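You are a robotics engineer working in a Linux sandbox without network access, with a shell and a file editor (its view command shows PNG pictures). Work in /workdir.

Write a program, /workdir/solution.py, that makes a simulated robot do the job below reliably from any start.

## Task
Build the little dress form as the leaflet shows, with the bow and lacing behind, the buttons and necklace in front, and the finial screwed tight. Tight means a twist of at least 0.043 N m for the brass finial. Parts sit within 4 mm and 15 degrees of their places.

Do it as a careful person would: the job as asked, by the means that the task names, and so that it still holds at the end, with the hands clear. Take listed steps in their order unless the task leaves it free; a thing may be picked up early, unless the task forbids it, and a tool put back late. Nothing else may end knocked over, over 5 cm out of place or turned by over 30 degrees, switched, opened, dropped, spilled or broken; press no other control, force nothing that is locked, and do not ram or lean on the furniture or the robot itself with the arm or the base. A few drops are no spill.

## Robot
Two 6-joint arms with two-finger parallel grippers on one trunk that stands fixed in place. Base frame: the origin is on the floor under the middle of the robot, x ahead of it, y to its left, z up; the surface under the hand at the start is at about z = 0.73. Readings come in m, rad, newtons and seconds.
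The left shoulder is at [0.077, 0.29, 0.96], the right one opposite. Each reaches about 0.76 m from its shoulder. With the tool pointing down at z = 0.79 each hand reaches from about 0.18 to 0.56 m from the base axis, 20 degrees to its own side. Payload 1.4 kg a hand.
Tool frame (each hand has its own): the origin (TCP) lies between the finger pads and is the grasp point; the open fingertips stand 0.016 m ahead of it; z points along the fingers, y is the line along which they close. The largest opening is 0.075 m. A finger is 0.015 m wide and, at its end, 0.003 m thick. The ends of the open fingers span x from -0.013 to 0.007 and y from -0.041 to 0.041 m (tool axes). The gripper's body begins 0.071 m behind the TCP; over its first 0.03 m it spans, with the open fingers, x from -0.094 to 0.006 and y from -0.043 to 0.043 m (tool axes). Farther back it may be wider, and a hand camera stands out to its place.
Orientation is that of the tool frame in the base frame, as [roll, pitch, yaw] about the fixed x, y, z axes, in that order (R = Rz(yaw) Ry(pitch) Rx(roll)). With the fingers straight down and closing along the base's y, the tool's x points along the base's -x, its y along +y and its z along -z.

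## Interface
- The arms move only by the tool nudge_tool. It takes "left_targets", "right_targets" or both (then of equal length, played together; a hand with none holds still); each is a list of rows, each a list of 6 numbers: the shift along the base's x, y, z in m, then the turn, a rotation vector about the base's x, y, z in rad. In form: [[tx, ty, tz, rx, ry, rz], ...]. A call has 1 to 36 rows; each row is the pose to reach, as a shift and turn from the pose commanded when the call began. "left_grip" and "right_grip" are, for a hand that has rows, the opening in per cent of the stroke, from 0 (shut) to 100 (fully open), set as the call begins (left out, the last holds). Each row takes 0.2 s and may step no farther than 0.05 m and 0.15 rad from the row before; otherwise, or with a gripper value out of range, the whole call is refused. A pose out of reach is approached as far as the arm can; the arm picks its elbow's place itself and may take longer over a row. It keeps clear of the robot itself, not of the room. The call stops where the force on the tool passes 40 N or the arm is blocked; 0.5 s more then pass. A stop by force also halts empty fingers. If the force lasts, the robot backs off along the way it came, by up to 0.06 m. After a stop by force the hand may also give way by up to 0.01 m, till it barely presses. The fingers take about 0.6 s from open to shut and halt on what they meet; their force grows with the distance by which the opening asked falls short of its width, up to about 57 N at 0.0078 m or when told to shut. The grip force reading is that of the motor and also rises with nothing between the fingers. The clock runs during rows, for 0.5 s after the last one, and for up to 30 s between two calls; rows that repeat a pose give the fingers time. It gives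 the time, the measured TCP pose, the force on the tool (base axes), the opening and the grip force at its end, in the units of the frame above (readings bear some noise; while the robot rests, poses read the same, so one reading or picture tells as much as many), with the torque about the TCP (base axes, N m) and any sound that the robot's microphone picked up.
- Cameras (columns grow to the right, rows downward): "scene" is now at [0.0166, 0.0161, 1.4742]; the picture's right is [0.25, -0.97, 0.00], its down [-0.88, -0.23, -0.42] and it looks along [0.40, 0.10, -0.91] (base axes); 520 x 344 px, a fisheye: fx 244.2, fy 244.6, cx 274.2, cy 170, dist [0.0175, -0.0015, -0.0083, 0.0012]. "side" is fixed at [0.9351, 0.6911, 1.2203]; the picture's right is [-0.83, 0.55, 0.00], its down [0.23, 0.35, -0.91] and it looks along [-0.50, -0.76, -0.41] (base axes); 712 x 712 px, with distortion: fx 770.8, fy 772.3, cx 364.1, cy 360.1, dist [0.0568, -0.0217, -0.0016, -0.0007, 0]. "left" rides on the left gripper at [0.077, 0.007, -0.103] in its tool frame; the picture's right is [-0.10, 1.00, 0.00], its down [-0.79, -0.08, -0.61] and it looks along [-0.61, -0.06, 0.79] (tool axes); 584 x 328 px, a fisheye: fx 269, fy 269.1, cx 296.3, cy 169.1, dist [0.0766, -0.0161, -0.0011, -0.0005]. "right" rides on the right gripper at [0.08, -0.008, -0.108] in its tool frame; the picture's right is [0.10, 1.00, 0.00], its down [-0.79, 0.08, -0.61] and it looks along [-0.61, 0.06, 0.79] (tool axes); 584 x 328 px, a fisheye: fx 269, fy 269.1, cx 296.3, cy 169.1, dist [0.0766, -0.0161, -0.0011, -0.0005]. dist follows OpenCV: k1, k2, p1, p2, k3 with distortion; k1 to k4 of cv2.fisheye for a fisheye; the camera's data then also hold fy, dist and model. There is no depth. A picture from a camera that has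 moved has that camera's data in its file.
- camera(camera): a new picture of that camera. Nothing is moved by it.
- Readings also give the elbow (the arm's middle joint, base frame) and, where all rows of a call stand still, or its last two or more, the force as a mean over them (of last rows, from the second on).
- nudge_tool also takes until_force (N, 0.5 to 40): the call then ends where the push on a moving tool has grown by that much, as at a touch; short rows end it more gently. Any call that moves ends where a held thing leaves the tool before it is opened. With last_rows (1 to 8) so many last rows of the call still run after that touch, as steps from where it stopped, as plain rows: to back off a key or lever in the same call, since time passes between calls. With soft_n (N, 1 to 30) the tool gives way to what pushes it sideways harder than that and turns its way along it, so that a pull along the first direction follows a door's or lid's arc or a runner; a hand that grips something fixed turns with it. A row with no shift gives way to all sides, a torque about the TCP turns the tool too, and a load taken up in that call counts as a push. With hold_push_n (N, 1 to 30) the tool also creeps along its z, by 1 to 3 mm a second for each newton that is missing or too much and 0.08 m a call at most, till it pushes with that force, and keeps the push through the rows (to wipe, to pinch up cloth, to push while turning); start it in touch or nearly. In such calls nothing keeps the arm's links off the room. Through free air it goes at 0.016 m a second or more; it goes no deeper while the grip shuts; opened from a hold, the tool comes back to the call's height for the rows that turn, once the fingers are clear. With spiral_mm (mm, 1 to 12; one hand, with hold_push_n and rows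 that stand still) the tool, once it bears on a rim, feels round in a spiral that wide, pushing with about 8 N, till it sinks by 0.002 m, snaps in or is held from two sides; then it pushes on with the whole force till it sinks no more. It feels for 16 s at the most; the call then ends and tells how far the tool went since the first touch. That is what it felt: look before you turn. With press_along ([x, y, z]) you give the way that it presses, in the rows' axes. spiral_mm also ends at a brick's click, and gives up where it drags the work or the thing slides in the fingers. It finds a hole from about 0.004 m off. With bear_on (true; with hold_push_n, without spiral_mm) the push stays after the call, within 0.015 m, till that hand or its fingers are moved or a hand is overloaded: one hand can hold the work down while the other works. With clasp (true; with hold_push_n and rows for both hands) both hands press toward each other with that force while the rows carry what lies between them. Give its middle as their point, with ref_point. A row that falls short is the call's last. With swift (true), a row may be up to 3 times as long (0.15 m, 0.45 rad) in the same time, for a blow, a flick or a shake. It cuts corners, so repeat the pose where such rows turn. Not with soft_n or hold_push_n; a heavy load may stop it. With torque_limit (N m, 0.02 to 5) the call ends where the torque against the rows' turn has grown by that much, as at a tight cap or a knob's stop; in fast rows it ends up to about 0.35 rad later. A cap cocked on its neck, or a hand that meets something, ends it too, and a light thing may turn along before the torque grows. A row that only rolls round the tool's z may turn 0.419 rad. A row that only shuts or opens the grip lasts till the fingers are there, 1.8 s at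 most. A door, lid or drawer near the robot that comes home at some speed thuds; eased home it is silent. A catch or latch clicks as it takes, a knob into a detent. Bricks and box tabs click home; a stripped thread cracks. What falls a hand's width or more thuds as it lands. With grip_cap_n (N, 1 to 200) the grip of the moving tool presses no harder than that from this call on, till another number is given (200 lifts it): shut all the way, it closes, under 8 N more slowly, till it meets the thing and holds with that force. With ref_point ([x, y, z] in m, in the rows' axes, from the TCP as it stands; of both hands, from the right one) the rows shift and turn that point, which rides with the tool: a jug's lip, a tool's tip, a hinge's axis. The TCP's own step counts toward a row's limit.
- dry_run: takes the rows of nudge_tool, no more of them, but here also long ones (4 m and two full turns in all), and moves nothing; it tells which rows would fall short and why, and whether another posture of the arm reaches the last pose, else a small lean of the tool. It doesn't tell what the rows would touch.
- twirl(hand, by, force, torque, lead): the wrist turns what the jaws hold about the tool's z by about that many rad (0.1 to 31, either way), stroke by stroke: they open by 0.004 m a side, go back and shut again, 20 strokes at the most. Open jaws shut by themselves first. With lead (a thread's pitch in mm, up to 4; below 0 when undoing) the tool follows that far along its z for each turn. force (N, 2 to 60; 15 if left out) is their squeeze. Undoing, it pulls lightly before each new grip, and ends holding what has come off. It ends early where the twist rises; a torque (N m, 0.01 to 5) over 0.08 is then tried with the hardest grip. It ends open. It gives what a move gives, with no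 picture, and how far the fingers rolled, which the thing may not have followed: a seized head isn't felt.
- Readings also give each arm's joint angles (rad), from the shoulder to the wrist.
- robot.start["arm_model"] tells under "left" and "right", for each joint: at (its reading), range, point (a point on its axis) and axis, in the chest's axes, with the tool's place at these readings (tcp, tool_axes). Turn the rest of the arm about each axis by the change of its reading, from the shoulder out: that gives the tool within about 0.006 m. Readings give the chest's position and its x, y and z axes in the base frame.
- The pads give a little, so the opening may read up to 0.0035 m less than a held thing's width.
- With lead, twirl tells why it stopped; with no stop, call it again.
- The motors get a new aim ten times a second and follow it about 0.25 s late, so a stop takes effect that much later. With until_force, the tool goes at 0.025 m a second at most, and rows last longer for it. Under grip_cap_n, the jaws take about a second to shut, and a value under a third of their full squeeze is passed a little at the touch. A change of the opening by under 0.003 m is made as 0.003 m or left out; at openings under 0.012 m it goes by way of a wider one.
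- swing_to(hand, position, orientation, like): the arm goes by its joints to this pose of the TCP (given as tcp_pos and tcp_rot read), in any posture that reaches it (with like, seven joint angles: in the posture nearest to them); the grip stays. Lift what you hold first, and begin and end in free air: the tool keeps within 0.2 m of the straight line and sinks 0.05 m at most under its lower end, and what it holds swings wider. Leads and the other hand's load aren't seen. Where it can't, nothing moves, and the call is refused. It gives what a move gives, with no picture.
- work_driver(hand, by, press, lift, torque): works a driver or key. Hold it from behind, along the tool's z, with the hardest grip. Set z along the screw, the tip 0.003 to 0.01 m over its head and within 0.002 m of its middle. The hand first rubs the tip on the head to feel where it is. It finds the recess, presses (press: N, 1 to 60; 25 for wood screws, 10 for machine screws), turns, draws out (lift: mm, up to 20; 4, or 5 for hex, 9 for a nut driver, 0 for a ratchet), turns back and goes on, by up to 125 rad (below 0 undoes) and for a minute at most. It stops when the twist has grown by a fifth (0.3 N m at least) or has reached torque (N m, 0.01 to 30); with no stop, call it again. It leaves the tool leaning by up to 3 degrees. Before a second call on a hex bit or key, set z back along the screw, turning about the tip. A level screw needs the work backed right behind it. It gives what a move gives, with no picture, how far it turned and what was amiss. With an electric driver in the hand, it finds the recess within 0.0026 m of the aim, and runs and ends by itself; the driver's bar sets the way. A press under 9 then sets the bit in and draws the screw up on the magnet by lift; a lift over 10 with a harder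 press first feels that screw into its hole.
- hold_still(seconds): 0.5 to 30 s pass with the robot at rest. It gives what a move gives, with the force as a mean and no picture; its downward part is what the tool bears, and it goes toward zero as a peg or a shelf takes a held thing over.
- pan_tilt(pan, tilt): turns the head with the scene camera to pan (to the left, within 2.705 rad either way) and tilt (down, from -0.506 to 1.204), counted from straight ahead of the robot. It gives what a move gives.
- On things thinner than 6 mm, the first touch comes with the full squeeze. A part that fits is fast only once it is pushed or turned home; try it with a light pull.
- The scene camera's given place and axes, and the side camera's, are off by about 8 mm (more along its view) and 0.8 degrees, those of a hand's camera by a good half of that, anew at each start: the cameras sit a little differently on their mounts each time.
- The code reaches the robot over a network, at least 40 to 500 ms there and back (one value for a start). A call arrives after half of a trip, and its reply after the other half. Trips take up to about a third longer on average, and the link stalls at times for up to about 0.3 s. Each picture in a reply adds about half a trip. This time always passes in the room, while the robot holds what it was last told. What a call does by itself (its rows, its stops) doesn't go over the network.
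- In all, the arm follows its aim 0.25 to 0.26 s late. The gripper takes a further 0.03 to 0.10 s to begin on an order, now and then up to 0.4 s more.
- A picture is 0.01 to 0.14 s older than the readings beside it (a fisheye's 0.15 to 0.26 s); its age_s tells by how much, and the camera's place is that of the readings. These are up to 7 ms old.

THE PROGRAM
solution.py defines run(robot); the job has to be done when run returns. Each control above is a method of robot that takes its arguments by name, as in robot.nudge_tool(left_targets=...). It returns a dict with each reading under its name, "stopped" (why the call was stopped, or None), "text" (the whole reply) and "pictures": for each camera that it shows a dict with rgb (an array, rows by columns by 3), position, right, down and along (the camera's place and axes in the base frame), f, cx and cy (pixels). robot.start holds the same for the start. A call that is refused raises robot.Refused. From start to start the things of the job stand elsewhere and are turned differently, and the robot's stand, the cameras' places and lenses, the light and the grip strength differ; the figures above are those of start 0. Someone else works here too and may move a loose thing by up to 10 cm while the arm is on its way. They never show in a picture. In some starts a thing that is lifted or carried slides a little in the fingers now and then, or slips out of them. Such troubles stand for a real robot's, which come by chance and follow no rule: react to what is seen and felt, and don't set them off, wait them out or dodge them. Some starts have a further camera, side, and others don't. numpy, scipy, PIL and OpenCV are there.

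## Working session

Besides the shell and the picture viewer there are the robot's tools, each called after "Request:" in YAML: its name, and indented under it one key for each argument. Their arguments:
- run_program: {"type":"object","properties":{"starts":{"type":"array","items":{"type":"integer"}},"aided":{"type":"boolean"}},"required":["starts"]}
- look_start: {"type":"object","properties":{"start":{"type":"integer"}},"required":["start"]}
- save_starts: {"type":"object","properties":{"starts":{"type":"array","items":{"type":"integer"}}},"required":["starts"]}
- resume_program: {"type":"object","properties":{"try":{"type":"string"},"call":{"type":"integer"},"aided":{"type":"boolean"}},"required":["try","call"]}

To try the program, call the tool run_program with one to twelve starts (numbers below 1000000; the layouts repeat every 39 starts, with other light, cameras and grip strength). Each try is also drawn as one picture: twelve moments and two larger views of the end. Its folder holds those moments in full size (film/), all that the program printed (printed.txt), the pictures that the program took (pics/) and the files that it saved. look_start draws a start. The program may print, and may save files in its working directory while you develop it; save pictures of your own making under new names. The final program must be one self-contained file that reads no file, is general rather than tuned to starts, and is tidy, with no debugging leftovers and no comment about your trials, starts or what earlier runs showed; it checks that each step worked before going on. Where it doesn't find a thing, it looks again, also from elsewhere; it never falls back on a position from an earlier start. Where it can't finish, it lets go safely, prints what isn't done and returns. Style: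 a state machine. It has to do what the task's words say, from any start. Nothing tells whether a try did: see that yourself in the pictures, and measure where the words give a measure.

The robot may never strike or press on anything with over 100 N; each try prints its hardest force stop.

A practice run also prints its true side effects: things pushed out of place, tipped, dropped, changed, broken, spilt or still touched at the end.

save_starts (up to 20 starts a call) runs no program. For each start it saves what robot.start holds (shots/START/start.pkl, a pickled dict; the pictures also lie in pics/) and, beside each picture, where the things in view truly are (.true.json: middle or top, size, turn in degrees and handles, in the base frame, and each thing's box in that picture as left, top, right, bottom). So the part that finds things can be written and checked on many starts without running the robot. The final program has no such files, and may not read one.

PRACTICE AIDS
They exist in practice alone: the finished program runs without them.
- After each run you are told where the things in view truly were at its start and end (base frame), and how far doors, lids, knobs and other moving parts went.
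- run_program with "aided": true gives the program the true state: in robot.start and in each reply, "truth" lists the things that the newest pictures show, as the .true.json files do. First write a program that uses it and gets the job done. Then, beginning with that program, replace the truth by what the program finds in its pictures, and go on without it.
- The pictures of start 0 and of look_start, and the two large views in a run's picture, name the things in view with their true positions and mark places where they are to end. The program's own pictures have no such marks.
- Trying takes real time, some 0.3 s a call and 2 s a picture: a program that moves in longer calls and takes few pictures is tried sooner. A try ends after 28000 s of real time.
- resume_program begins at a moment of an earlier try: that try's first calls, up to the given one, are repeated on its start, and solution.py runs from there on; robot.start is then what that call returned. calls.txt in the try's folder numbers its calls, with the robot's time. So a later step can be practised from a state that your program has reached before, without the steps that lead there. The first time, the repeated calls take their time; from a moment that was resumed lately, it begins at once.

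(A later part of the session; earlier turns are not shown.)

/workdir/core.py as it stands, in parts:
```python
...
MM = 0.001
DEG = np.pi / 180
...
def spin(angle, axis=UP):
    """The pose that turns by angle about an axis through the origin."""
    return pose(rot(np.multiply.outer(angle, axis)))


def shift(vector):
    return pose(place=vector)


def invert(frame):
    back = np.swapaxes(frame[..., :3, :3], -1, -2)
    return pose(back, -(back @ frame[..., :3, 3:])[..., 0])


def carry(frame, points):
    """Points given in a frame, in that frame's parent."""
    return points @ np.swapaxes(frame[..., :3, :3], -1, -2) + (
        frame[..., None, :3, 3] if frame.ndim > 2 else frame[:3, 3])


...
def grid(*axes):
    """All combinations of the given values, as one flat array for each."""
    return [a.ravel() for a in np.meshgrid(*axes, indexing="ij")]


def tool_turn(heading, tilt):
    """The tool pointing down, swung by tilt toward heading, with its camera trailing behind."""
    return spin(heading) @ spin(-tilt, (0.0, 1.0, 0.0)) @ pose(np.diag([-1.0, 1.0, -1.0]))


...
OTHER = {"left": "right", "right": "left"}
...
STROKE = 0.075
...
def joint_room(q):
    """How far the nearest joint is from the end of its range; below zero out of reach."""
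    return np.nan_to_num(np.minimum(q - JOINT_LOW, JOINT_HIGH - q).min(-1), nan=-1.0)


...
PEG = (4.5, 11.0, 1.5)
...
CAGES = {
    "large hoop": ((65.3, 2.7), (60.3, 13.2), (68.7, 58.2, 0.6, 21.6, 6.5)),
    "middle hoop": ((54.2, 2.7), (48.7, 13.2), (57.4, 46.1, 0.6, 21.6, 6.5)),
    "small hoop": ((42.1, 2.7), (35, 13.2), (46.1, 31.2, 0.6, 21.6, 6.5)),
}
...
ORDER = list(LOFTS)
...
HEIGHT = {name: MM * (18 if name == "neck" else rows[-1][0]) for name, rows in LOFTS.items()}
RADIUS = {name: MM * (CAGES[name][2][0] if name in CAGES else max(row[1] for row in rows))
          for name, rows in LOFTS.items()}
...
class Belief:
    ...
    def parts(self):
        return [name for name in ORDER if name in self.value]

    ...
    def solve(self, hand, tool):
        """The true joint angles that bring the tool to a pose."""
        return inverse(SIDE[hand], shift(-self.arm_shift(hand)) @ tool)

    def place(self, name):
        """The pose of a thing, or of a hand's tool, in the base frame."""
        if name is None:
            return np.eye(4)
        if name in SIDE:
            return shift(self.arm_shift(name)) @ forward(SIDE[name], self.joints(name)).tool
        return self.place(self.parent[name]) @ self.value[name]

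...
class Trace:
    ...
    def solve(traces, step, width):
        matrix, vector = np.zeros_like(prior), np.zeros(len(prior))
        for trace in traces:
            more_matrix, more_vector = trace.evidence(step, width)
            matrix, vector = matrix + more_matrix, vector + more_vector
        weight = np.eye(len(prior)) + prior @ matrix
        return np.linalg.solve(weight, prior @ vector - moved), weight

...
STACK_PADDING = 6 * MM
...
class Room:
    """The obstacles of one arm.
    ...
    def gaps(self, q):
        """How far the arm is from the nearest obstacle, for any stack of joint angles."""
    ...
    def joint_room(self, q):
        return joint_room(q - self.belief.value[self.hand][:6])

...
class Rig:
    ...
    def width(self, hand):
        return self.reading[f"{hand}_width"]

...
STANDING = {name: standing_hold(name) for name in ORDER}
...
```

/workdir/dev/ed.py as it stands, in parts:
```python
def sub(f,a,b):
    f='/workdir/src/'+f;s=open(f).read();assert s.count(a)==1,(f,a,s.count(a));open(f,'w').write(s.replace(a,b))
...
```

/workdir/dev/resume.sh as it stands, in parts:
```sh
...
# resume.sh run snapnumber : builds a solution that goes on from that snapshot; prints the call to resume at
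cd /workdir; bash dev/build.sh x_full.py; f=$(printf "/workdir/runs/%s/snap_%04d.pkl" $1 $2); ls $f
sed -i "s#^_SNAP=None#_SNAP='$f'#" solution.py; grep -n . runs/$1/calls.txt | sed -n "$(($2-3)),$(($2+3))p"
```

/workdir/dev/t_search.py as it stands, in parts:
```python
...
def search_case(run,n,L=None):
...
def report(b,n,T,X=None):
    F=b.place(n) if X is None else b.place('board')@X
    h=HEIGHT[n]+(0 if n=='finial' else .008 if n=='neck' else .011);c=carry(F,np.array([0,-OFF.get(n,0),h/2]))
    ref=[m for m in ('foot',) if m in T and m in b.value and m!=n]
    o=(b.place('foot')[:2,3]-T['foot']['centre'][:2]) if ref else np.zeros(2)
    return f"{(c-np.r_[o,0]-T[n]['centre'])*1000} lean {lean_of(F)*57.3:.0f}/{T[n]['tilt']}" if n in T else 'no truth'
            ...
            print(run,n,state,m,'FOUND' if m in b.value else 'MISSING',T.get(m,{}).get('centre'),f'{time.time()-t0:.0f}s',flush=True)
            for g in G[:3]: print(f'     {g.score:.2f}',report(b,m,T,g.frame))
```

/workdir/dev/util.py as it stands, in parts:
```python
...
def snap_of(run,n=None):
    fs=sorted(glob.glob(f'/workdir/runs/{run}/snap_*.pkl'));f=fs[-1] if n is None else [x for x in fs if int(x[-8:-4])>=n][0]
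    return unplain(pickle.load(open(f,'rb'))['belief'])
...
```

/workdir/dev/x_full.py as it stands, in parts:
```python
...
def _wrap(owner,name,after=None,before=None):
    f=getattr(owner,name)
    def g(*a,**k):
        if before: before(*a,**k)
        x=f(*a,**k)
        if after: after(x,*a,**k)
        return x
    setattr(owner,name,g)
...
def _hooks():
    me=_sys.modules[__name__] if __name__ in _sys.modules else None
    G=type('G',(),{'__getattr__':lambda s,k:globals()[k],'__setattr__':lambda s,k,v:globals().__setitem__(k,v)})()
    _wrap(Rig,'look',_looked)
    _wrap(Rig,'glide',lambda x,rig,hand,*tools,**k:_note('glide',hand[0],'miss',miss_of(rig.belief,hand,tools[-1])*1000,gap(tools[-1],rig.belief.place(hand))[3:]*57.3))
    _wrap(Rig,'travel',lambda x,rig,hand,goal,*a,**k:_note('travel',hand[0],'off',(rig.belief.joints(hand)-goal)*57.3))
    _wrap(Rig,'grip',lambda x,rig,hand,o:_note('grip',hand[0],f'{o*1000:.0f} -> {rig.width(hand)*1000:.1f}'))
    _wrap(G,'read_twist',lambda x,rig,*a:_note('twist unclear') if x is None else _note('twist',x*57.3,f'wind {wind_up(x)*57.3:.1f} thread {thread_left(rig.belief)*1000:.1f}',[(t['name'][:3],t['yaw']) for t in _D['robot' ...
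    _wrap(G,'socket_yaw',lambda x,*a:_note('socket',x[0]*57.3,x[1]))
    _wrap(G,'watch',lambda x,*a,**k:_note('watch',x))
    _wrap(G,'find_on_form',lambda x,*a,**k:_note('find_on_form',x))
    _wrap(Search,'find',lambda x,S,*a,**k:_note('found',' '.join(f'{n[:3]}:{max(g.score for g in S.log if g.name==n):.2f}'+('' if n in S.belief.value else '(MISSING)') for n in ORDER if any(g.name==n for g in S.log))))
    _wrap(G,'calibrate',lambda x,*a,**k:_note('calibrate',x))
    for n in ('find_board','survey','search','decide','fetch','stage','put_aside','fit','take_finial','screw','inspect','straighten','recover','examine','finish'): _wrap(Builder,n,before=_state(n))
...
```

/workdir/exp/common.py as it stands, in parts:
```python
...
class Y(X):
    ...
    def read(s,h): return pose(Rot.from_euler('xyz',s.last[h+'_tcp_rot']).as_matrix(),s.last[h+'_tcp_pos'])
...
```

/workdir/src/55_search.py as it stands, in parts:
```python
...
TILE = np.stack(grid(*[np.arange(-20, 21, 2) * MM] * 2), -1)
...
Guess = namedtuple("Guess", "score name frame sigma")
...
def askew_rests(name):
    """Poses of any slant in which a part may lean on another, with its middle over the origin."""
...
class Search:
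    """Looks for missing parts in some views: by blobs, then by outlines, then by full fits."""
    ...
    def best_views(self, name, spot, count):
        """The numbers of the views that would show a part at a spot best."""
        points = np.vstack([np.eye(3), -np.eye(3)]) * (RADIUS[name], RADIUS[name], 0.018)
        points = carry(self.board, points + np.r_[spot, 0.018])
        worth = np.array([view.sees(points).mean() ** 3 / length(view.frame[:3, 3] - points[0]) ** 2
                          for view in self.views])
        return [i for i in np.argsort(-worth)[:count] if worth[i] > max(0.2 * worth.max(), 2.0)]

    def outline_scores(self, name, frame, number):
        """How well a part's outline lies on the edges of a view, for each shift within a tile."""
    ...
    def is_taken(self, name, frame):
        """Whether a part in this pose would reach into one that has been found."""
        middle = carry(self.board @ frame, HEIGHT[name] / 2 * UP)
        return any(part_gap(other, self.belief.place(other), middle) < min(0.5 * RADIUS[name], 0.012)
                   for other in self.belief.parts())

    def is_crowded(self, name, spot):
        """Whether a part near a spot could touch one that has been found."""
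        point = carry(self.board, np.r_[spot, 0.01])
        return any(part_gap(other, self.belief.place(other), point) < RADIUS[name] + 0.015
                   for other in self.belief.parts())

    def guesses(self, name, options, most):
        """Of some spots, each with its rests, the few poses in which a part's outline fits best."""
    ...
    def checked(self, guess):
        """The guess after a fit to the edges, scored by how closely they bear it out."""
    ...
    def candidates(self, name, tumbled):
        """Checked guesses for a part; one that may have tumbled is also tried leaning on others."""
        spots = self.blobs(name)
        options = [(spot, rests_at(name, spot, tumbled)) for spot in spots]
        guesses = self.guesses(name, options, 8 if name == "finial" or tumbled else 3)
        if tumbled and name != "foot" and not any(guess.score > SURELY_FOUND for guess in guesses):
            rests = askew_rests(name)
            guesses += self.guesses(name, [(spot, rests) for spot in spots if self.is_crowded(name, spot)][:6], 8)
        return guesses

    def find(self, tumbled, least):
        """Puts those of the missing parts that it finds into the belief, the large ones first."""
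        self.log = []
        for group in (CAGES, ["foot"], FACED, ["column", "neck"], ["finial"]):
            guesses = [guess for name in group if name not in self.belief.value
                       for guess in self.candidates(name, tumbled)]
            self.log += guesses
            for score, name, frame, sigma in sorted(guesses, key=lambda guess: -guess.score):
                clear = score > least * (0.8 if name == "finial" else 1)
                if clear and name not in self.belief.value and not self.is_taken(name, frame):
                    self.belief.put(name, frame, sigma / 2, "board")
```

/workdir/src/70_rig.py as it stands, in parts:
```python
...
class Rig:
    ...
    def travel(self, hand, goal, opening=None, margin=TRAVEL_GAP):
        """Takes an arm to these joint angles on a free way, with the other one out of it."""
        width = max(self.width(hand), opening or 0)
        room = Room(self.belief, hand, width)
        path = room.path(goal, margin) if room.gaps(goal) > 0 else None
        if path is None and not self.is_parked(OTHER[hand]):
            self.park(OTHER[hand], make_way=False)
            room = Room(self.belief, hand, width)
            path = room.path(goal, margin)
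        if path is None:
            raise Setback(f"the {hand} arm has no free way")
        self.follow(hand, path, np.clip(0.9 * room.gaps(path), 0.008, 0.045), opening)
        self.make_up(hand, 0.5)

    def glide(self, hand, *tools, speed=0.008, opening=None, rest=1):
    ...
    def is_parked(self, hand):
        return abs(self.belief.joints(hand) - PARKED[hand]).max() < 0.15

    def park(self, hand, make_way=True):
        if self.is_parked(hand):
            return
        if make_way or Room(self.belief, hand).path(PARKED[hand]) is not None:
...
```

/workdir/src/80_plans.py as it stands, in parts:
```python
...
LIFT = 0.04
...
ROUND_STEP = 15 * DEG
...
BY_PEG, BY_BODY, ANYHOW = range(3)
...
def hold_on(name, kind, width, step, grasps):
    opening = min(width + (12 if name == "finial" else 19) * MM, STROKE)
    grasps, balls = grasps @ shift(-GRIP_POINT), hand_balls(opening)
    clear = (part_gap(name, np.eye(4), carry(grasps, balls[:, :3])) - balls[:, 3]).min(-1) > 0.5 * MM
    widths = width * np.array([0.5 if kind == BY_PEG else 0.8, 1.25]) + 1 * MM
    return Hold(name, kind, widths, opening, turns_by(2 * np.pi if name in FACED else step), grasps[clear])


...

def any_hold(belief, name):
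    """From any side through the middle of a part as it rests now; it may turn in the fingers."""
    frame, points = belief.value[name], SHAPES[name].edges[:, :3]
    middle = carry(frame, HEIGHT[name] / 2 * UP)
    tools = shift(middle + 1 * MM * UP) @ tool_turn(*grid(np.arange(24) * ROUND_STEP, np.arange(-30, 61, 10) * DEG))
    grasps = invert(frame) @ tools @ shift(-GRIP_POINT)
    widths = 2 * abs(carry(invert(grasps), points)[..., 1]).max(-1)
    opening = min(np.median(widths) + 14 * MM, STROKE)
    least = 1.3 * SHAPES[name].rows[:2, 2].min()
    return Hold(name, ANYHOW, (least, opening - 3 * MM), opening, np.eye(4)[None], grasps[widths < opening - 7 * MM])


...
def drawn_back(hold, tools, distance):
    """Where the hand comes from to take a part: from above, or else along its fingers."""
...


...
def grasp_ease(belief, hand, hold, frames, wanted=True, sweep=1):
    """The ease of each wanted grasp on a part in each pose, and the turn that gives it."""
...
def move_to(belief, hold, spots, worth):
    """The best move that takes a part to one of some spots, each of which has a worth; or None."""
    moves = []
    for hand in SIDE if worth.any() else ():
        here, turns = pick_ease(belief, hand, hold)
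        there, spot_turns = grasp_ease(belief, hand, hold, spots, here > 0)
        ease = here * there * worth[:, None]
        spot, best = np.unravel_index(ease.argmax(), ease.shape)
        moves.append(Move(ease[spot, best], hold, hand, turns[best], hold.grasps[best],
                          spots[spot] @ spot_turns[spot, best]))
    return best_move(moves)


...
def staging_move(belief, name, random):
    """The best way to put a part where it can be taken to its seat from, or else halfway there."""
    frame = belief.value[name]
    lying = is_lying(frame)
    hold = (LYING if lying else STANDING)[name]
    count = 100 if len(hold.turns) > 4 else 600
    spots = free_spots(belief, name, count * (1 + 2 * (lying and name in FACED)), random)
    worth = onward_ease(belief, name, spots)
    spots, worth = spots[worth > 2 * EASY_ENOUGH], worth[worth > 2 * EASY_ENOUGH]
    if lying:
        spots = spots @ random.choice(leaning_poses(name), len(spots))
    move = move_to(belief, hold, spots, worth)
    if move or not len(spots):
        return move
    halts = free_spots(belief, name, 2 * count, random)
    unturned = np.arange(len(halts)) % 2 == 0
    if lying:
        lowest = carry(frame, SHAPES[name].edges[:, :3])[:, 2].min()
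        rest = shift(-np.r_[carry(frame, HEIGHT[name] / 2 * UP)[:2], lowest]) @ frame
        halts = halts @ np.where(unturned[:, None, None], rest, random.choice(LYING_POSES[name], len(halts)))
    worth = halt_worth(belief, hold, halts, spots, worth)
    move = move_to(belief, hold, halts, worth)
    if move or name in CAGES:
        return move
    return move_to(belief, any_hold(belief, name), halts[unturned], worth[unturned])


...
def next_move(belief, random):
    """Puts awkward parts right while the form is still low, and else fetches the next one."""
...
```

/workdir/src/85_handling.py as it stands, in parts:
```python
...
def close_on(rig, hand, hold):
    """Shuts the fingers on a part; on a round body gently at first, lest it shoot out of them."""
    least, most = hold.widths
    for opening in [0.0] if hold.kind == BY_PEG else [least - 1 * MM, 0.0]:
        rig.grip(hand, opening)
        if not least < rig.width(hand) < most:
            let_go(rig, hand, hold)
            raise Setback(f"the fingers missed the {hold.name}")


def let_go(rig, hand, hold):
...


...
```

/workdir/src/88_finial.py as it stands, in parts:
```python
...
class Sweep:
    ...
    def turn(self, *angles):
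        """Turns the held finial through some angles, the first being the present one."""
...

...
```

```bash
cd /workdir && cat src/40_belief.py src/34_parts.py dev/ed.py
```

```text
# ---------------------------------------------------------------------------------------
# The belief: a Kalman filter over the arms' errors and a tree of poses.
# ---------------------------------------------------------------------------------------

Posture = namedtuple("Posture", "q sense width")

# An arm's errors: for each joint an offset, a sag for each N m, its play and what is left
# over and changes with each move; then a shift of the whole arm.
ARM_MEAN = DEG * np.r_[np.zeros(6), 0, 0.03, 0.09, 0.2, 0.1, 0, np.full(6, 0.06), np.zeros(9)]
ARM_SIGMA = np.r_[DEG * np.array([0.7, 0.7, 0.7, 2.7, 2.7, 2.7, 0, 0.02, 0.04, 0.12, 0.15, 0]),
                  np.full(6, 0.07 * DEG), DEG * np.array([0.12, 0.13, 0.12, 0.16, 0.18, 0.2]),
                  np.full(3, 0.012)]
SLACK, SLACK_SPAN = slice(18, 24), 0.05


def sigmas(across, up, lean, yaw):
    """The uncertainty of a pose, from mm and degrees."""
    return np.array([across * MM, across * MM, up * MM, lean * DEG, lean * DEG, yaw * DEG])


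class Belief:
    """Named values with one joint covariance.  A pose is kept in its parent's frame."""

    def __init__(self):
        self.value, self.parent, self.slot, self.posture = {}, {}, {}, {}
        self.cov = np.zeros((0, 0))
        for hand, side in SIDE.items():
            self.put(hand, ARM_MEAN, ARM_SIGMA)
            self.put(hand + " camera", camera_mount(side), sigmas(3.7, 4.7, 0.45, 0.4), hand)

    def copy(self):
        twin = object.__new__(Belief)
        twin.__dict__ = {key: item.copy() for key, item in self.__dict__.items()}
        return twin

    def restore(self, earlier):
        self.__dict__ = earlier.copy().__dict__

    def put(self, name, value, sigma, parent=None):
        """Sets a value anew, forgetting all that was known of it."""
        if name not in self.slot:
            self.slot[name] = slice(len(self.cov), len(self.cov) + len(sigma))
            self.cov = np.pad(self.cov, (0, len(sigma)))
        own = self.slot[name]
        self.value[name], self.parent[name] = value, parent
        self.cov[own] = self.cov[:, own] = 0
        self.cov[own, own] = np.diag(np.square(sigma))

    def forget(self, name):
        self.value.pop(name, None)
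        self.parent.pop(name, None)

    def parts(self):
        return [name for name in ORDER if name in self.value]

    def root(self, name):
        """The lowest part of those that a part is built on."""
        return self.root(self.parent[name]) if self.parent[name] in ORDER else name

    def held(self, hand):
        return next((name for name in self.parts() if self.parent[name] == hand), None)

    def correct(self, step):
        for name, value in self.value.items():
            own = step[self.slot[name]]
            self.value[name] = value + own if name in SIDE else nudged(value, own)

    def move_arm(self, hand, posture):
        """Takes over new readings; the joints' slack changes the more, the farther they went."""
        went = abs(posture.q - self.posture[hand].q) if hand in self.posture else np.ones(6)
        kept = 0.95 * np.exp(-went / SLACK_SPAN)
        slack = np.arange(len(self.cov))[self.slot[hand]][SLACK]
        self.cov[slack] *= kept[:, None]
        self.cov[:, slack] *= kept
        self.cov[slack, slack] += (1 - kept**2) * ARM_SIGMA[SLACK] ** 2
        self.value[hand] = self.value[hand].copy()
        self.value[hand][SLACK] *= kept
        self.posture[hand] = posture

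    def shake_arm(self, hand, factor):
        """Allows for the joints lying so many times farther off their readings than usual."""
        slack = np.arange(len(self.cov))[self.slot[hand]][SLACK]
        self.cov[slack, slack] += (factor * ARM_SIGMA[SLACK]) ** 2

    @staticmethod
    def joint_terms(hand, q, sense, went=0.0):
        """What each of an arm's four kinds of joint error is multiplied by."""
        torques = gravity_torques(forward(SIDE[hand], q))
        return np.stack(np.broadcast_arrays(1.0, torques, -sense, np.exp(-went / SLACK_SPAN)), -2)

    def joint_error(self, hand, q, sense, went=0.0):
        return (self.joint_terms(hand, q, sense, went) * self.value[hand][:24].reshape(4, 6)).sum(-2)

    def joints(self, hand):
        """The arm's true joint angles."""
        q, sense, _ = self.posture[hand]
        return q + self.joint_error(hand, q, sense)

    def arm_shift(self, hand):
        return self.value[hand][24:]

    def solve(self, hand, tool):
        """The true joint angles that bring the tool to a pose."""
        return inverse(SIDE[hand], shift(-self.arm_shift(hand)) @ tool)

    def place(self, name):
        """The pose of a thing, or of a hand's tool, in the base frame."""
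        if name is None:
            return np.eye(4)
        if name in SIDE:
            return shift(self.arm_shift(name)) @ forward(SIDE[name], self.joints(name)).tool
        return self.place(self.parent[name]) @ self.value[name]

    def motion(self, name):
        """How a thing moves (about the base's origin) with each number of the belief."""
        if name is None:
            return np.zeros((6, len(self.cov)))
        result = self.motion(self.parent[name])
        if name in SIDE:
            chain = forward(SIDE[name], self.joints(name))
            joints = np.c_[np.cross(chain.pivots + self.arm_shift(name), chain.axes), chain.axes].T
            terms = self.joint_terms(name, *self.posture[name][:2])
            result[:, self.slot[name]] = np.hstack([joints * term for term in terms] + [np.eye(6, 3)])
        else:
            result[:, self.slot[name]] = self._own_motion(name)
        return result

    def _own_motion(self, name):
        above = self.place(self.parent[name])
        turn, origin = above[:3, :3], carry(above, self.value[name][:3, 3])
        return np.block([[turn, skew(origin) @ turn], [np.zeros((3, 3)), turn]])

    def hand_over(self, name, parent):
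        """Lets a thing, where it is now, ride on another one."""
        relative = self.motion(name) - self.motion(parent)
        self.value[name] = invert(self.place(parent)) @ self.place(name)
        self.parent[name] = parent
        change = np.eye(len(self.cov))
        change[self.slot[name]] = np.linalg.solve(self._own_motion(name), relative)
        self.cov = change @ self.cov @ change.T

    def loosen(self, name, sigma, about=None):
        """Allows for a thing having moved in its parent's frame, turning about a point there."""
        lever = np.zeros(3) if about is None else about - self.value[name][:3, 3]
        effect = np.block([[np.eye(3), skew(lever)], [np.zeros((3, 3)), np.eye(3)]]) * sigma
        self.cov[self.slot[name], self.slot[name]] += effect @ effect.T

    def loosen_along(self, name, step):
        """Allows for a thing having made about this step, forward or back."""
        self.cov[self.slot[name], self.slot[name]] += np.outer(step, step)

    def loosen_turn(self, name, sigma):
        """Allows for a thing having turned about its own axis."""
        self.loosen_along(name, np.r_[0, 0, 0, sigma * self.value[name][:3, 2]])

    def fade(self, name, home, kept):
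        """Lets a thing go back toward a pose, keeping these shares of its offset and of its doubt."""
        own = self.slot[name]
        self.value[name] = nudged(home, kept * gap(home, self.value[name]))
        self.cov[own] *= kept[:, None]
        self.cov[:, own] *= kept

    def pin(self, name, value, sigma):
        """Takes in that a thing has this pose in its parent's frame, as surely as sigma says."""
        own = self.slot[name]
        gain = self.cov[:, own] @ np.linalg.inv(self.cov[own, own] + np.diag(np.square(sigma)))
        self.correct(gain @ gap(self.value[name], value))
        self.cov = self.cov - gain @ self.cov[own]

    def doubt(self, name):
        return np.sqrt(np.diag(self.cov)[self.slot[name]])


BOARD_TOP, BOARD_THICKNESS = 0.739, 0.009
BOARD_HALF, BAIZE_HALF = np.array([0.43, 0.165]), np.array([0.42, 0.155])

ORDER = list(LOFTS)
FACED, ROUND = ("hip", "corset", "bust"), ("neck", "finial")
HEIGHT = {name: MM * (18 if name == "neck" else rows[-1][0]) for name, rows in LOFTS.items()}
RADIUS = {name: MM * (CAGES[name][2][0] if name in CAGES else max(row[1] for row in rows))
          for name, rows in LOFTS.items()}


def part_shape(name):
    shape = Shape(LOFTS[name])
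    if name not in ("neck", "finial"):
        shape.with_peg(HEIGHT[name] / MM, *PEG)
    return shape.with_cage(*CAGES[name]) if name in CAGES else shape


def board_shape():
    shape = Shape()
    for out in np.array([(1, 0, 0), (0, 1, 0), (-1, 0, 0), (0, -1, 0)]):
        half, along = np.r_[BAIZE_HALF, 0] / MM, np.cross(UP, out)
        shape.with_line([out * half + way * along * (half - 12) for way in (-1, 1)], out, UP, RIM, 8.0)
    return shape


def finger_shape(width):
    shape = Shape()
    for side, edges in FINGER_EDGES.items():
        pad, back = (np.add(edge, (0, width / MM / 2, 0)) * (1, side, 1) for edge in edges)
        shape.with_line(pad, (0, -side, 0), (0.6, 0, -0.8))
        shape.with_line(back, (0, side, 0), (0.6, 0, -0.8))
        shape.with_line([pad[0], back[0]], (0.8, 0, 0.6), (0.6, 0, -0.8), step=1.0)
    return shape


SHAPES = {name: part_shape(name) for name in ORDER} | {"board": board_shape()}


def sub(f,a,b):
    f='/workdir/src/'+f;s=open(f).read();assert s.count(a)==1,(f,a,s.count(a));open(f,'w').write(s.replace(a,b))
def between(f,a,z,b):
    """replaces from the start of a up to (not including) z"""
    f='/workdir/src/'+f;s=open(f).read();assert s.count(a)==1,(f,a,s.count(a));i=s.index(a);j=s.index(z,i+1) if z else len(s);open(f,'w').write(s[:i]+b+s[j:])
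```

```bash
cd /workdir/dev && export OMP_NUM_THREADS=1 OPENBLAS_NUM_THREADS=1 && python3 - <<'EOF'
from ed import *
sub('70_rig.py','''        if path is None and not self.is_parked(OTHER[hand]):
            self.park(OTHER[hand], make_way=False)
            room = Room(self.belief, hand, width)
            path = room.path(goal, margin)
''','''        if path is None:
            self.park(OTHER[hand], make_way=False)
            room = Room(self.belief, hand, width)
            path = room.path(goal, margin) if room.gaps(goal) > -STACK_PADDING else None
''')
sub('80_plans.py','''    widths = width * np.array([0.5 if kind == BY_PEG else 0.8, 1.25]) + 1 * MM
''','''    widths = width * np.array([0.5, 1.05] if kind == BY_PEG else [0.8, 1.25]) + 1 * MM
''')
sub('80_plans.py','def any_hold(belief, name):','def any_hold(belief, name, random):')
sub('80_plans.py','''tool_turn(*grid(np.arange(24) * ROUND_STEP, np.arange(-30, 61, 10) * DEG))''','''tool_turn(*random.uniform((0, -30 * DEG), (2 * np.pi, 65 * DEG), (700, 2)).T)''')
sub('80_plans.py','any_hold(belief, name), halts','any_hold(belief, name, random), halts')
EOF
bash build.sh; cat ../src/88_finial.py | grep -n "travel"; python3 - <<'EOF'
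from util import *
for n in (397,462,473):
  for seed in (0,1):
    b=snap_of('034_start64',n);r=np.random.default_rng(seed);t0=time.time()
    m=next_move(b,r)
    print(n,None if m is None else (m.ease,m.hold.kind,m.hand),time.time()-t0)
    if m:
        T=b.place('corset')@m.turn@m.grasp;A=drawn_back(m.hold,T,LIFT)
        q=b.solve(m.hand,A);R=Room(b,m.hand,STROKE)
        print('  T',T[:3,2],'gaps',R.gaps(q),'open',m.hold.opening,'jr',R.joint_room(q),R.path(q) is not None)
print(RADIUS,HEIGHT,CAGES)
from t_search import *
for run,n,name in (('034_start60',124,'large hoop'),('034_start61',303,'middle hoop')):
    b,V,T=search_case(run,n)
    print({k:(T[k]['centre'],T[k]['tilt'],T[k]['yaw']) for k in ORDER[:5] if k in T},b.parts(),len(V))
EOF
```

```text
70:        rig.travel(hand, self.belief.solve(hand, above), FINIAL.opening)
397 (np.float64(0.024457125217016106), 2, 'right') 4.9408440589904785
  T [ 0.57 -0.36 -0.74] gaps 0.0008717648684978471 open 0.06825380924638665 jr 0.3770652421809488 True
397 None 3.1670053005218506
462 None 5.070943355560303
462 (np.float64(0.051220250225277604), 2, 'right') 3.2229702472686768
  T [ 0.6  -0.45 -0.66] gaps 0.004060497879981993 open 0.06826653149862658 jr 0.38512322705157837 True
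473 None 3.055565118789673
473 (np.float64(0.055315148393460044), 2, 'right') 2.9837558269500732
  T [ 0.6  -0.45 -0.66] gaps 0.0039203561842441545 open 0.06833653395872781 jr 0.3867982127564808 True
{'foot': 0.0469, 'column': 0.013300000000000001, 'large hoop': 0.06870000000000001, 'middle hoop': 0.0574, 'small hoop': 0.0461, 'hip': 0.0291, 'corset': 0.0238, 'bust': 0.028399999999999998, 'neck': 0.0114, 'finial': 0.0085} {'foot': 0.016, 'column': 0.03, 'large hoop': 0.022, 'middle hoop': 0.022, 'small hoop': 0.022, 'hip': 0.028, 'corset': 0.032, 'bust': 0.034, 'neck': 0.018000000000000002, 'finial': 0.0216} {'large hoop': ((65.3, 2.7), (60.3, 13.2), (68.7, 58.2, 0.6, 21.6, 6.5)), 'middle hoop': ((54.2, 2.7), (48.7, 13.2), (57.4, 46.1, 0.6, 21.6, 6.5)), 'small hoop': ((42.1, 2.7), (35, 13.2), (46.1, 31.2, 0.6, 21.6, 6.5))}
{'foot': ([0.43, -0.002, 0.752], 0, -135.0), 'column': ([0.431, -0.002, 0.775], 0, 134.0), 'large hoop': ([0.457, 0.002, 0.769], 12, -134.0), 'middle hoop': ([0.356, -0.179, 0.755], 0, -110.0), 'small hoop': ([0.464, 0.176, 0.755], 0, -69.0)} ['foot', 'column', 'middle hoop', 'small hoop', 'hip', 'corset', 'bust', 'neck', 'finial'] 4
{'foot': ([0.475, 0.039, 0.752], 0, -134.0), 'column': ([0.475, 0.037, 0.777], 10, -135.0), 'large hoop': ([0.473, 0.03, 0.804], 19, -136.0), 'middle hoop': ([0.466, -0.013, 0.804], 18, -137.0), 'small hoop': ([0.533, 0.192, 0.755], 0, -104.0)} ['foot', 'column', 'large hoop', 'small hoop', 'hip', 'corset', 'bust', 'neck', 'finial'] 4
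```

```bash
cd /workdir/dev && export OMP_NUM_THREADS=1 OPENBLAS_NUM_THREADS=1 && python3 - <<'EOF'
from ed import *
sub('80_plans.py','(700, 2)','(2000, 2)')
sub('80_plans.py','''        there, spot_turns = grasp_ease(belief, hand, hold, spots, here > 0)
''','''        wanted = here > np.sort(np.r_[here, np.zeros(200)])[-200]
        there, spot_turns = grasp_ease(belief, hand, hold, spots, wanted)
''')
sub('55_search.py','''            rests = askew_rests(name)
            guesses += self.guesses(name, [(spot, rests) for spot in spots if self.is_crowded(name, spot)][:6], 8)
''','''            spots, rests = [spot for spot in spots if self.is_crowded(name, spot)][:6], askew_rests(name)
            if name in CAGES and "foot" in self.belief.value:
                spots += list(self.belief.value["foot"][:2, 3] + np.stack(grid(*[(-0.04, 0.0, 0.04)] * 2), -1))
            guesses += self.guesses(name, [(spot, rests) for spot in spots], 8)
''')
EOF
bash build.sh; python3 t_search.py 034_start60:124; python3 - <<'EOF'
from t_search import *
b,V,T=search_case('034_start60',124);S=Search(b,V);name='large hoop'
c=carry(invert(S.board),np.array(T[name]['centre'])+np.r_[b.place('foot')[:2,3]-T['foot']['centre'][:2],0])
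print(c*1000,S.best_views(name,c[:2],3))
G=[]
for f,s in askew_rests(name):
    f=shift(np.r_[c[:2],0])@f;sc=np.mean([S.outline_scores(name,f,k) for k in S.best_views(name,c[:2],3)],0);G.append(Guess(sc.max(),name,shift(np.r_[TILE[sc.argmax()],0])@f,s))
G.sort(key=lambda g:-g.score)
for g in G[:6]:
    h=S.checked(g);print(f'{g.score:.2f}',report(b,name,T,g.frame),S.is_taken(name,g.frame),f'-> {h.score:.2f}',report(b,name,T,h.frame),S.is_taken(name,h.frame))
EOF
```

```text
034_start60 124 search large hoop FOUND [0.457, 0.002, 0.769] 13s
     0.71 [-0.31 -0.76 -0.36] lean 12/12
     0.70 [-0.26 -0.59 -0.38] lean 12/12
     0.68 [ 0.09 -0.7  -0.45] lean 12/12
[-22.35 -13.5   30.06] [np.int64(1), np.int64(3)]
0.67 [-0.01  2.04  3.61] lean 16/12 False -> 0.68 [-0.18 -0.39 -0.08] lean 12/12 False
0.67 [-0.69 -1.22 -4.54] lean 8/12 True -> 0.67 [-0.09 -0.63 -1.32] lean 12/12 True
0.66 [ 1.52 -0.1   4.53] lean 16/12 False -> 0.68 [-0.11 -0.37 -0.16] lean 12/12 False
0.64 [-2.63  0.75 -4.54] lean 8/12 True -> 0.66 [-0.1  -0.62 -1.41] lean 12/12 True
0.62 [-1.83  6.87  4.48] lean 16/12 False -> 0.67 [-0.17 -0.2  -0.21] lean 12/12 False
0.61 [-7.61  2.01 -4.33] lean 8/12 True -> 0.67 [-0.31 -0.52 -0.83] lean 12/12 False
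```

```bash
cd /workdir/dev && export OMP_NUM_THREADS=1 OPENBLAS_NUM_THREADS=1 && python3 - <<'EOF'
from ed import *
sub('55_search.py','min(0.5 * RADIUS[name], 0.012)','min(0.5 * RADIUS[name], 0.008)')
sub('85_handling.py','''        if not least < rig.width(hand) < most:
            let_go(rig, hand, hold)
''','''        if not least < rig.width(hand) < most:
            if hold.name == "column" and most < rig.width(hand) < 3 * PEG[0] * MM:
                rig.belief.value["column"] = rig.belief.value["column"] @ spin(np.pi / 4)
            let_go(rig, hand, hold)
''')
sub('85_handling.py','''    """Shuts the fingers on a part; on a round body gently at first, lest it shoot out of them."""
''','''    """Shuts the fingers on a part; on a round body gently at first, lest it shoot out of them.

    The column's turn hardly shows, so its peg may turn out to have been taken by the corners.
    """
''')
EOF
bash build.sh; python3 - <<'EOF'
from t_search import *
b,V,T=search_case('034_start60',124);S=Search(b,V);S.find(True,.5)
m=next_move(b,np.random.default_rng(0));print(m.ease,m.hand,m.hold.name,m.spot)
print(STANDING['column'].widths,STANDING['neck'].widths)
EOF
cat ../src/88_finial.py; cat t_find.py | head -40
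```

```text
0.0549115117991735 right large hoop None
[0.01 0.01] [0.02 0.03]
# ---------------------------------------------------------------------------------------
# Screwing the finial on.  The form is a torsion spring: every square joint turns freely
# through its play and then gives in step with the twist, so its wind-up is the gauge.
# ---------------------------------------------------------------------------------------

FINIAL = STANDING["finial"]
PITCH = 1 * MM
JOINTS = ORDER[1:-1]
# The wind-up of one joint: at the end of its play, under about 0.1 N m, and where the foot slips.
PLAY, TIGHT, SLIPPING = 5.5 * DEG, 9.0 * DEG, 12.0 * DEG
CAREFUL_TURN = 35 * DEG
# Ever smaller turns to and fro leave neighbouring joints at opposite ends of their play.
SETTLING_TURNS = PLAY * np.array([14, -10, 6, -2])
SETTLED_TWIST = PLAY * np.array([-1, 1, 1, -1, -1, 1, 1, -1])


class Sweep:
    """An arc on which a tilted hand goes round the finial; angle 0 is its anticlockwise end."""

    def __init__(self, rig, hand=None):
        """Plans the easiest arc, or the one that begins where this hand holds the finial."""
        self.rig, self.belief = rig, rig.belief
        belief, steps = rig.belief, SWEEP_STEPS["finial"]
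        self.span = (steps - 1) * ROUND_STEP
        if hand:
            self.hand = hand
            self.grasp = invert(shift(belief.place("finial")[:3, 3])) @ belief.place(hand)
            return
        options = []
        for hand in SIDE:
            grasps = FINIAL.turns[:, None] @ FINIAL.grasps
            ease = ease_of(belief, hand, FINIAL, self.axis(False) @ grasps)
            ease = np.min([np.roll(ease, k, 0) for k in range(steps)], 0)
            options.append((ease.max(), hand, grasps.reshape(-1, 4, 4)[ease.argmax()]))
        ease, self.hand, self.grasp = max(options, key=lambda option: option[0])
        if ease == 0:
            raise Setback("the finial is out of reach")

    def axis(self, straight=True):
        """Where the finial is, or a little nearer to where the form would stand straight."""
        place = self.belief.place("finial")[:3, 3]
        toward = (self.belief.place("foot")[:3, 3] - place) * (1, 1, 0)
        return shift(place + straight * toward.clip(-1.5 * MM, 1.5 * MM))

    def tool(self, angle, straight=True):
        return self.axis(straight) @ spin(angle) @ self.grasp

    def arc(self, start, end, straight=True):
        return self.tool(np.linspace(start, end, 2 + int(abs(end - start) / (6 * DEG)))[1:], straight)

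    def watch(self):
        """Brings the other hand to where it sees the form from the side and is clear of the arc."""
        axis = np.outer([0.02, 0.12, 0.21], UP)
        rim = RADIUS["foot"] * turns_by(np.pi / 2)[:, :3, 0] + 0.005 * UP
        clear_of = self.belief.solve(self.hand, self.tool(np.linspace(0, -self.span, 5)))

        def liking(rays):
            return (1 + (rays @ self.tool(0.0)[:3, 1]) ** 2) / (1 + ((rays[:, 2] - 0.35) / 0.3) ** 2)

        if not any(watch(self.rig, OTHER[self.hand], carry(self.belief.place("foot"), points), liking, clear_of)
                   for points in (np.vstack([axis, rim]), axis)):
            raise Setback("there is no place to watch the form from")

    def hover(self, angle):
        """Brings the open hand from anywhere to above the finial, and the other one to watch."""
        rig, hand = self.rig, self.hand
        above = raised(self.tool(angle), LIFT)
        if length(miss_of(self.belief, hand, above)) > 0.01:
            make_way(rig, hand, self.tool(angle))
        rig.travel(hand, self.belief.solve(hand, above), FINIAL.opening)
        self.watch()

    def come(self, angle):
        self.hover(angle)
        for height in (0.016, 0.0):
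            look_at(self.rig, "finial", list(SIDE))
            self.rig.glide(self.hand, raised(self.tool(angle, False), height))

    def take(self, angle):
        rig, hand = self.rig, self.hand
        for _ in range(3):
            look_at(rig, "finial", [hand])
            if length(miss_of(self.belief, hand, self.tool(angle, False))) < 1.3 * MM:
                break
            rig.glide(hand, self.tool(angle, False), speed=0.003)
        close_on(rig, hand, FINIAL)

    def turn(self, *angles):
        """Turns the held finial through some angles, the first being the present one."""
        self.rig.glide(self.hand, *np.concatenate([self.arc(*pair) for pair in zip(angles, angles[1:])]),
                       speed=0.04)
        loosen_form(self.belief, 1.5)
        if not self.rig.holds(self.hand):
            raise Setback("the finial slipped out of the fingers")

    def let_go(self):
        let_go(self.rig, self.hand, FINIAL)
        release_form(self.belief)

    def go_back(self, angle):
        self.rig.glide(self.hand, *self.arc(angle, 0.0, False), speed=0.04)

    def leave(self):
        self.rig.glide(self.hand, raised(self.belief.place(self.hand), LIFT))


def assume_twist(belief, twist):
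    for name, turned in zip(JOINTS, np.broadcast_to(twist, len(JOINTS))):
        joint = belief.value[name] @ spin(turned - yaw_of(belief.value[name]))
        belief.fade(name, joint, np.array([1, 1, 1, 1, 1, 0]))


def tape_turn(belief, view, name):
    """By how much a hoop is turned from where it is believed, and how clearly that shows.

    In any light its eight tapes are of one colour, while the rings cross what lies beside them.
    """
    outer, inner, low, high, width = MM * np.array(CAGES[name][2])
    up, across = grid(np.linspace(0.05, 0.9, 16), width * np.array([-0.8, -0.25, 0.25, 0.8]))
    turns = np.arange(-22.5, 22.5, 0.5) * DEG
    view.aim(belief)
    tapes = belief.place(name) @ spin(turns[:, None] + np.arange(8) * np.pi / 4)
    points = carry(tapes, np.c_[outer + up * (inner - outer), across, low + up * (high - low)])
    pixels = view.pixels(points).reshape(len(turns), 8, 16, 4, 2)
    logs = np.log(sample(view.image, pixels) + 15)
    unlike = np.log(length(logs - logs[:, :, :, 1:3].mean((2, 3), keepdims=True)).mean(2) + 0.08)
    plainer = unlike[..., ::3].mean(-1) - unlike[..., 1:3].mean(-1)
    facing = dot(tapes[..., :3, 0], unit(view.frame[:3, 3] - points.mean(-2)))
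    weights = (facing - 0.3).clip(0) * view.shows(pixels).all((-1, -2))
    scores = (plainer * weights).sum(1) / (weights.sum(1) + 0.1)
    best = turns[scores.argmax()]
    return best, scores.max() - scores[abs(wrap(turns - best, np.pi / 4)) > 5 * DEG].max()


def read_twist(rig, hand):
    """How far each joint of the form is turned, found from the foot up; None if that is unclear."""
    belief, clear = rig.belief, 0
    view = rig.look(hand, skip=ORDER)
    fit_edges(belief, view, ["foot", "column"])
    for name in JOINTS[1:-1]:
        turn, clearness = tape_turn(belief, view, name) if name in CAGES else (0.0, 0.0)
        clear += clearness > 0.7
        belief.value[name] = belief.value[name] @ spin(turn * (clearness > 0.7))
        belief.loosen_turn(name, 1.5 * DEG if clearness > 0.7 else 2.5 * DEG)
        fit_edges(belief, view, [name])
    fit_edges(belief, view, ["neck", "finial"])
    twist = np.array([yaw_of(belief.value[name]) for name in JOINTS])
    lowest = twist[:2].sum()
    twist[:2] = np.clip(lowest / 2, -SLIPPING, SLIPPING)
    belief.value["foot"] = belief.value["foot"] @ spin(lowest - twist[:2].sum())
    for name, turned in zip(JOINTS[:2], twist):
        belief.value[name] = belief.value[name] @ spin(turned - yaw_of(belief.value[name]))
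    return twist if clear > 1 else None


def wind_up(twist):
    """The clockwise turn of one joint, from those up to the top hoop, which show best."""
    return -np.average(twist[:4], weights=(1, 1, 2, 2))


def start_thread(rig, hand, lenient):
    """Sets the held finial on the stud and gives it a first turn."""
    belief = rig.belief
    line_up(rig, hand, lenient)
    lower(rig, hand, THREAD_LENGTH - 0.7 * MM)
    sweep = Sweep(rig, hand)
    put_on_stud(belief, THREAD_LENGTH)
    sweep.watch()
    return sweep


def thread_left(belief):
    return belief.value["finial"][2, 3] - HEIGHT["neck"]


def stroke(sweep, careful):
    """One clockwise stroke of the held finial, which is then let go; tells if it is tight."""
    rig, belief, eye = sweep.rig, sweep.belief, OTHER[sweep.hand]
    angle, wound, clear = 0.0, PLAY, True
    while angle > -sweep.span + 3 * DEG and wound < TIGHT and clear:
        step = min(CAREFUL_TURN, (TIGHT + 0.8 * DEG - wound) * len(JOINTS)) if careful else sweep.span
        step = min(step, sweep.span + angle)
        sunk = min(PITCH * step / (2 * np.pi), max(thread_left(belief), 0))
        belief.value["finial"] = raised(belief.value["finial"], -sunk)
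        sweep.turn(angle, angle - step)
        angle -= step
        if careful:
            assume_twist(belief, -wound)
            twist = read_twist(rig, eye)
            clear = twist is not None
            wound = wind_up(twist) if clear else wound + step / len(JOINTS)
    if wound > PLAY + 0.5 * DEG:
        back = min((wound - PLAY) * len(JOINTS), -angle)
        sweep.turn(angle, angle + back)
        angle += back
    sweep.let_go()
    belief.loosen("finial", sigmas(0, 0.15, 0, 0))
    sweep.go_back(angle)
    assume_twist(belief, -PLAY)
    read_twist(rig, eye)
    if not clear:
        raise Setback("the hoops can't be made out")
    return wound >= TIGHT


def settle(sweep, twist):
    """Takes the twist and the bend out of the form, by its finial."""
    angles = np.r_[0, np.cumsum(SETTLING_TURNS)] - PLAY * len(JOINTS)
    angles = np.r_[twist, angles] if twist > angles[0] + 10 * DEG else angles
    angles = angles - (angles.max() + angles.min() + sweep.span) / 2
    sweep.come(angles[0])
    sweep.take(angles[0])
    sweep.turn(*angles)
    assume_twist(sweep.belief, SETTLED_TWIST)
    sweep.let_go()
    sweep.leave()


def faults_of(belief, farthest):
    """What is still amiss with the form, in words."""
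    faults, foot = [], belief.place("foot")
    for name in ORDER[1:]:
        frame = belief.place(name)
        turn = wrap(yaw_of(frame) - yaw_of(foot))
        if length((frame - foot)[:2, 3]) > farthest or lean_of(frame) > 8 * DEG:
            faults.append(f"the {name} is out of line")
        if name not in ROUND and abs(turn) > 10 * DEG:
            faults.append(f"the {name} is turned by {turn / DEG:.0f} degrees")
    return faults


from util import *
def terr(b,n,T):
    Bt=tpose(T['board']);A=invert(Bt)@tpose(T[n]);X=b.value[n];e=err(A,X)
    per=360 if n in FACED else 90
    if n=='finial':
        c=invert(Bt)@shift(np.array(T[n]['centre']));m=carry(X,.011*UP)
        return f"{length(m[:2]-c[:2,3])*1000:.1f}mm lean{lean_of(X)*57.3:.0f}/{T[n]['tilt']:.0f} dy{wrap(np.arctan2(X[1,2],X[0,2])-np.radians(T[n]['yaw']-T['board']['yaw']))*57.3:.0f}"
    return f"{length(e[:2]):.1f}mm {wrap(np.degrees(yaw_of(X)-yaw_of(A)),per) if n!='neck' else 0:.0f}d"+(f" lean{lean_of(X)*57.3:.0f}/{T[n]['tilt']:.0f}" if T[n]['tilt']>1 or lean_of(X)>.03 else '')
if __name__=='__main__':
  for run in sys.argv[1:] or SURVEYS:
    b,V,T=survey_of(run);t0=time.time();calibrate(b,V);t1=time.time();S=Search(b,V);t2=time.time();log=[]
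    S.find(False,.5);log=S.log
    t3=time.time();print(run,f'{t1-t0:.1f} {t2-t1:.1f} {t3-t2:.1f}')
    found={n:b.value[n] for n in b.parts()}
    for v in V: track(b,v)
    o=[]
    for n in ORDER:
        G=[g for g in log if g.name==n]
        if n not in b.value: o.append(f'{n} MISSING {max([g.score for g in G]+[0]):.2f}');continue
        far=[g.score for g in G if length(g.frame[:2,3]-found[n][:2,3])>.02];flip=[g.score for g in G if length(g.frame[:2,3]-found[n][:2,3])<.02 and length(gap(g.frame,found[n])[3:])>1.6 and n in FACED+('finial',)]
        o.append(f"{n[:3]} {max(g.score for g in G if g.frame is found[n]):.2f}"+(f"/o{max(far):.2f}" if far else '')+(f"/f{max(flip):.2f}" if flip else '')+' '+terr(b,n,T))
    print('    ',' | '.join(o))
```

```bash
cd /workdir/dev && export OMP_NUM_THREADS=1 OPENBLAS_NUM_THREADS=1 && python3 - <<'EOF'
from ed import *
import re
sub('55_search.py','        self.log = []\n','')
sub('55_search.py','            self.log += guesses\n','')
s=open('x_full.py').read()
s=s.replace("    _wrap(Search,'find',","    Search.log=();_wrap(Search,'candidates',lambda x,S,*a:setattr(S,'log',list(S.log)+x))\n    _wrap(Search,'find',")
s=re.sub(r"_DROPS=\{60.*?\}\}\n","_DROPS={}\n",s,flags=re.S)
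open('x_full.py','w').write(s)
s=open('util.py').read()
s+='''
_cand=Search.candidates;Search.log=()
def _logged(S,*a):
    x=_cand(S,*a);S.log=list(S.log)+x;return x
Search.candidates=_logged
'''
open('util.py','w').write(s)
EOF
grep -n "_DROPS" x_full.py; bash build.sh x_full.py; python3 t_find.py 023_start0 2>&1 | tail -3; ls ../runs | tail -15; cat logged.py; df -h /workdir | tail -1
```

```text
58:_DROPS={}
62:    todo={n:list(x) for n,x in _DROPS.get(int(os.getcwd().split('start')[-1].split('_')[0]),{}).items()};follow=Rig.follow
77:    if _DROPS: _drops()
023_start0 3.1 1.2 12.8
     foo 0.85 0.2mm -2d | col 0.75 0.6mm -2d | lar 0.75 1.2mm 0d | mid 0.69 0.5mm 0d | sma 0.68 0.7mm 0d | hip 0.67/f0.34 0.8mm 2d | cor 0.69/f0.44 0.1mm 1d | bus 0.72/f0.52 0.6mm 0d | nec 0.77 0.8mm 0d | fin 0.56/f0.53 1.8mm lean86/90 dy2
032_start6
032_start8
032_start9
033_start14
033_start15
033_start16
033_start18
033_start20
033_start8
034_start60
034_start61
034_start64
034_start66
034_start68
034_start69

import pickle as _pickle, time as _time, traceback as _traceback
np.set_printoptions(precision=1,suppress=True,linewidth=190)
_CAP=900
class Logged:
    def __init__(s,robot):
        s._r=robot;s.start=robot.start;s.Refused=robot.Refused;s._f=open('log.pkl','wb');s.n=0;s.truth={};s._put('start',{},robot.start)
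    def _put(s,name,k,r):
        _pickle.dump((name,k,r),s._f);s._f.flush();s.last=r
        for t in r.get('truth',[]) or []: s.truth[t['name']]=t
    def __getattr__(s,name):
        def call(**k):
            if s.n>=_CAP: raise RuntimeError('call cap')
            r=getattr(s._r,name)(**k);s.n+=1;s._put(name,k,r);return r
        return call
/dev/vda        252G   17G   65G  21% /
```

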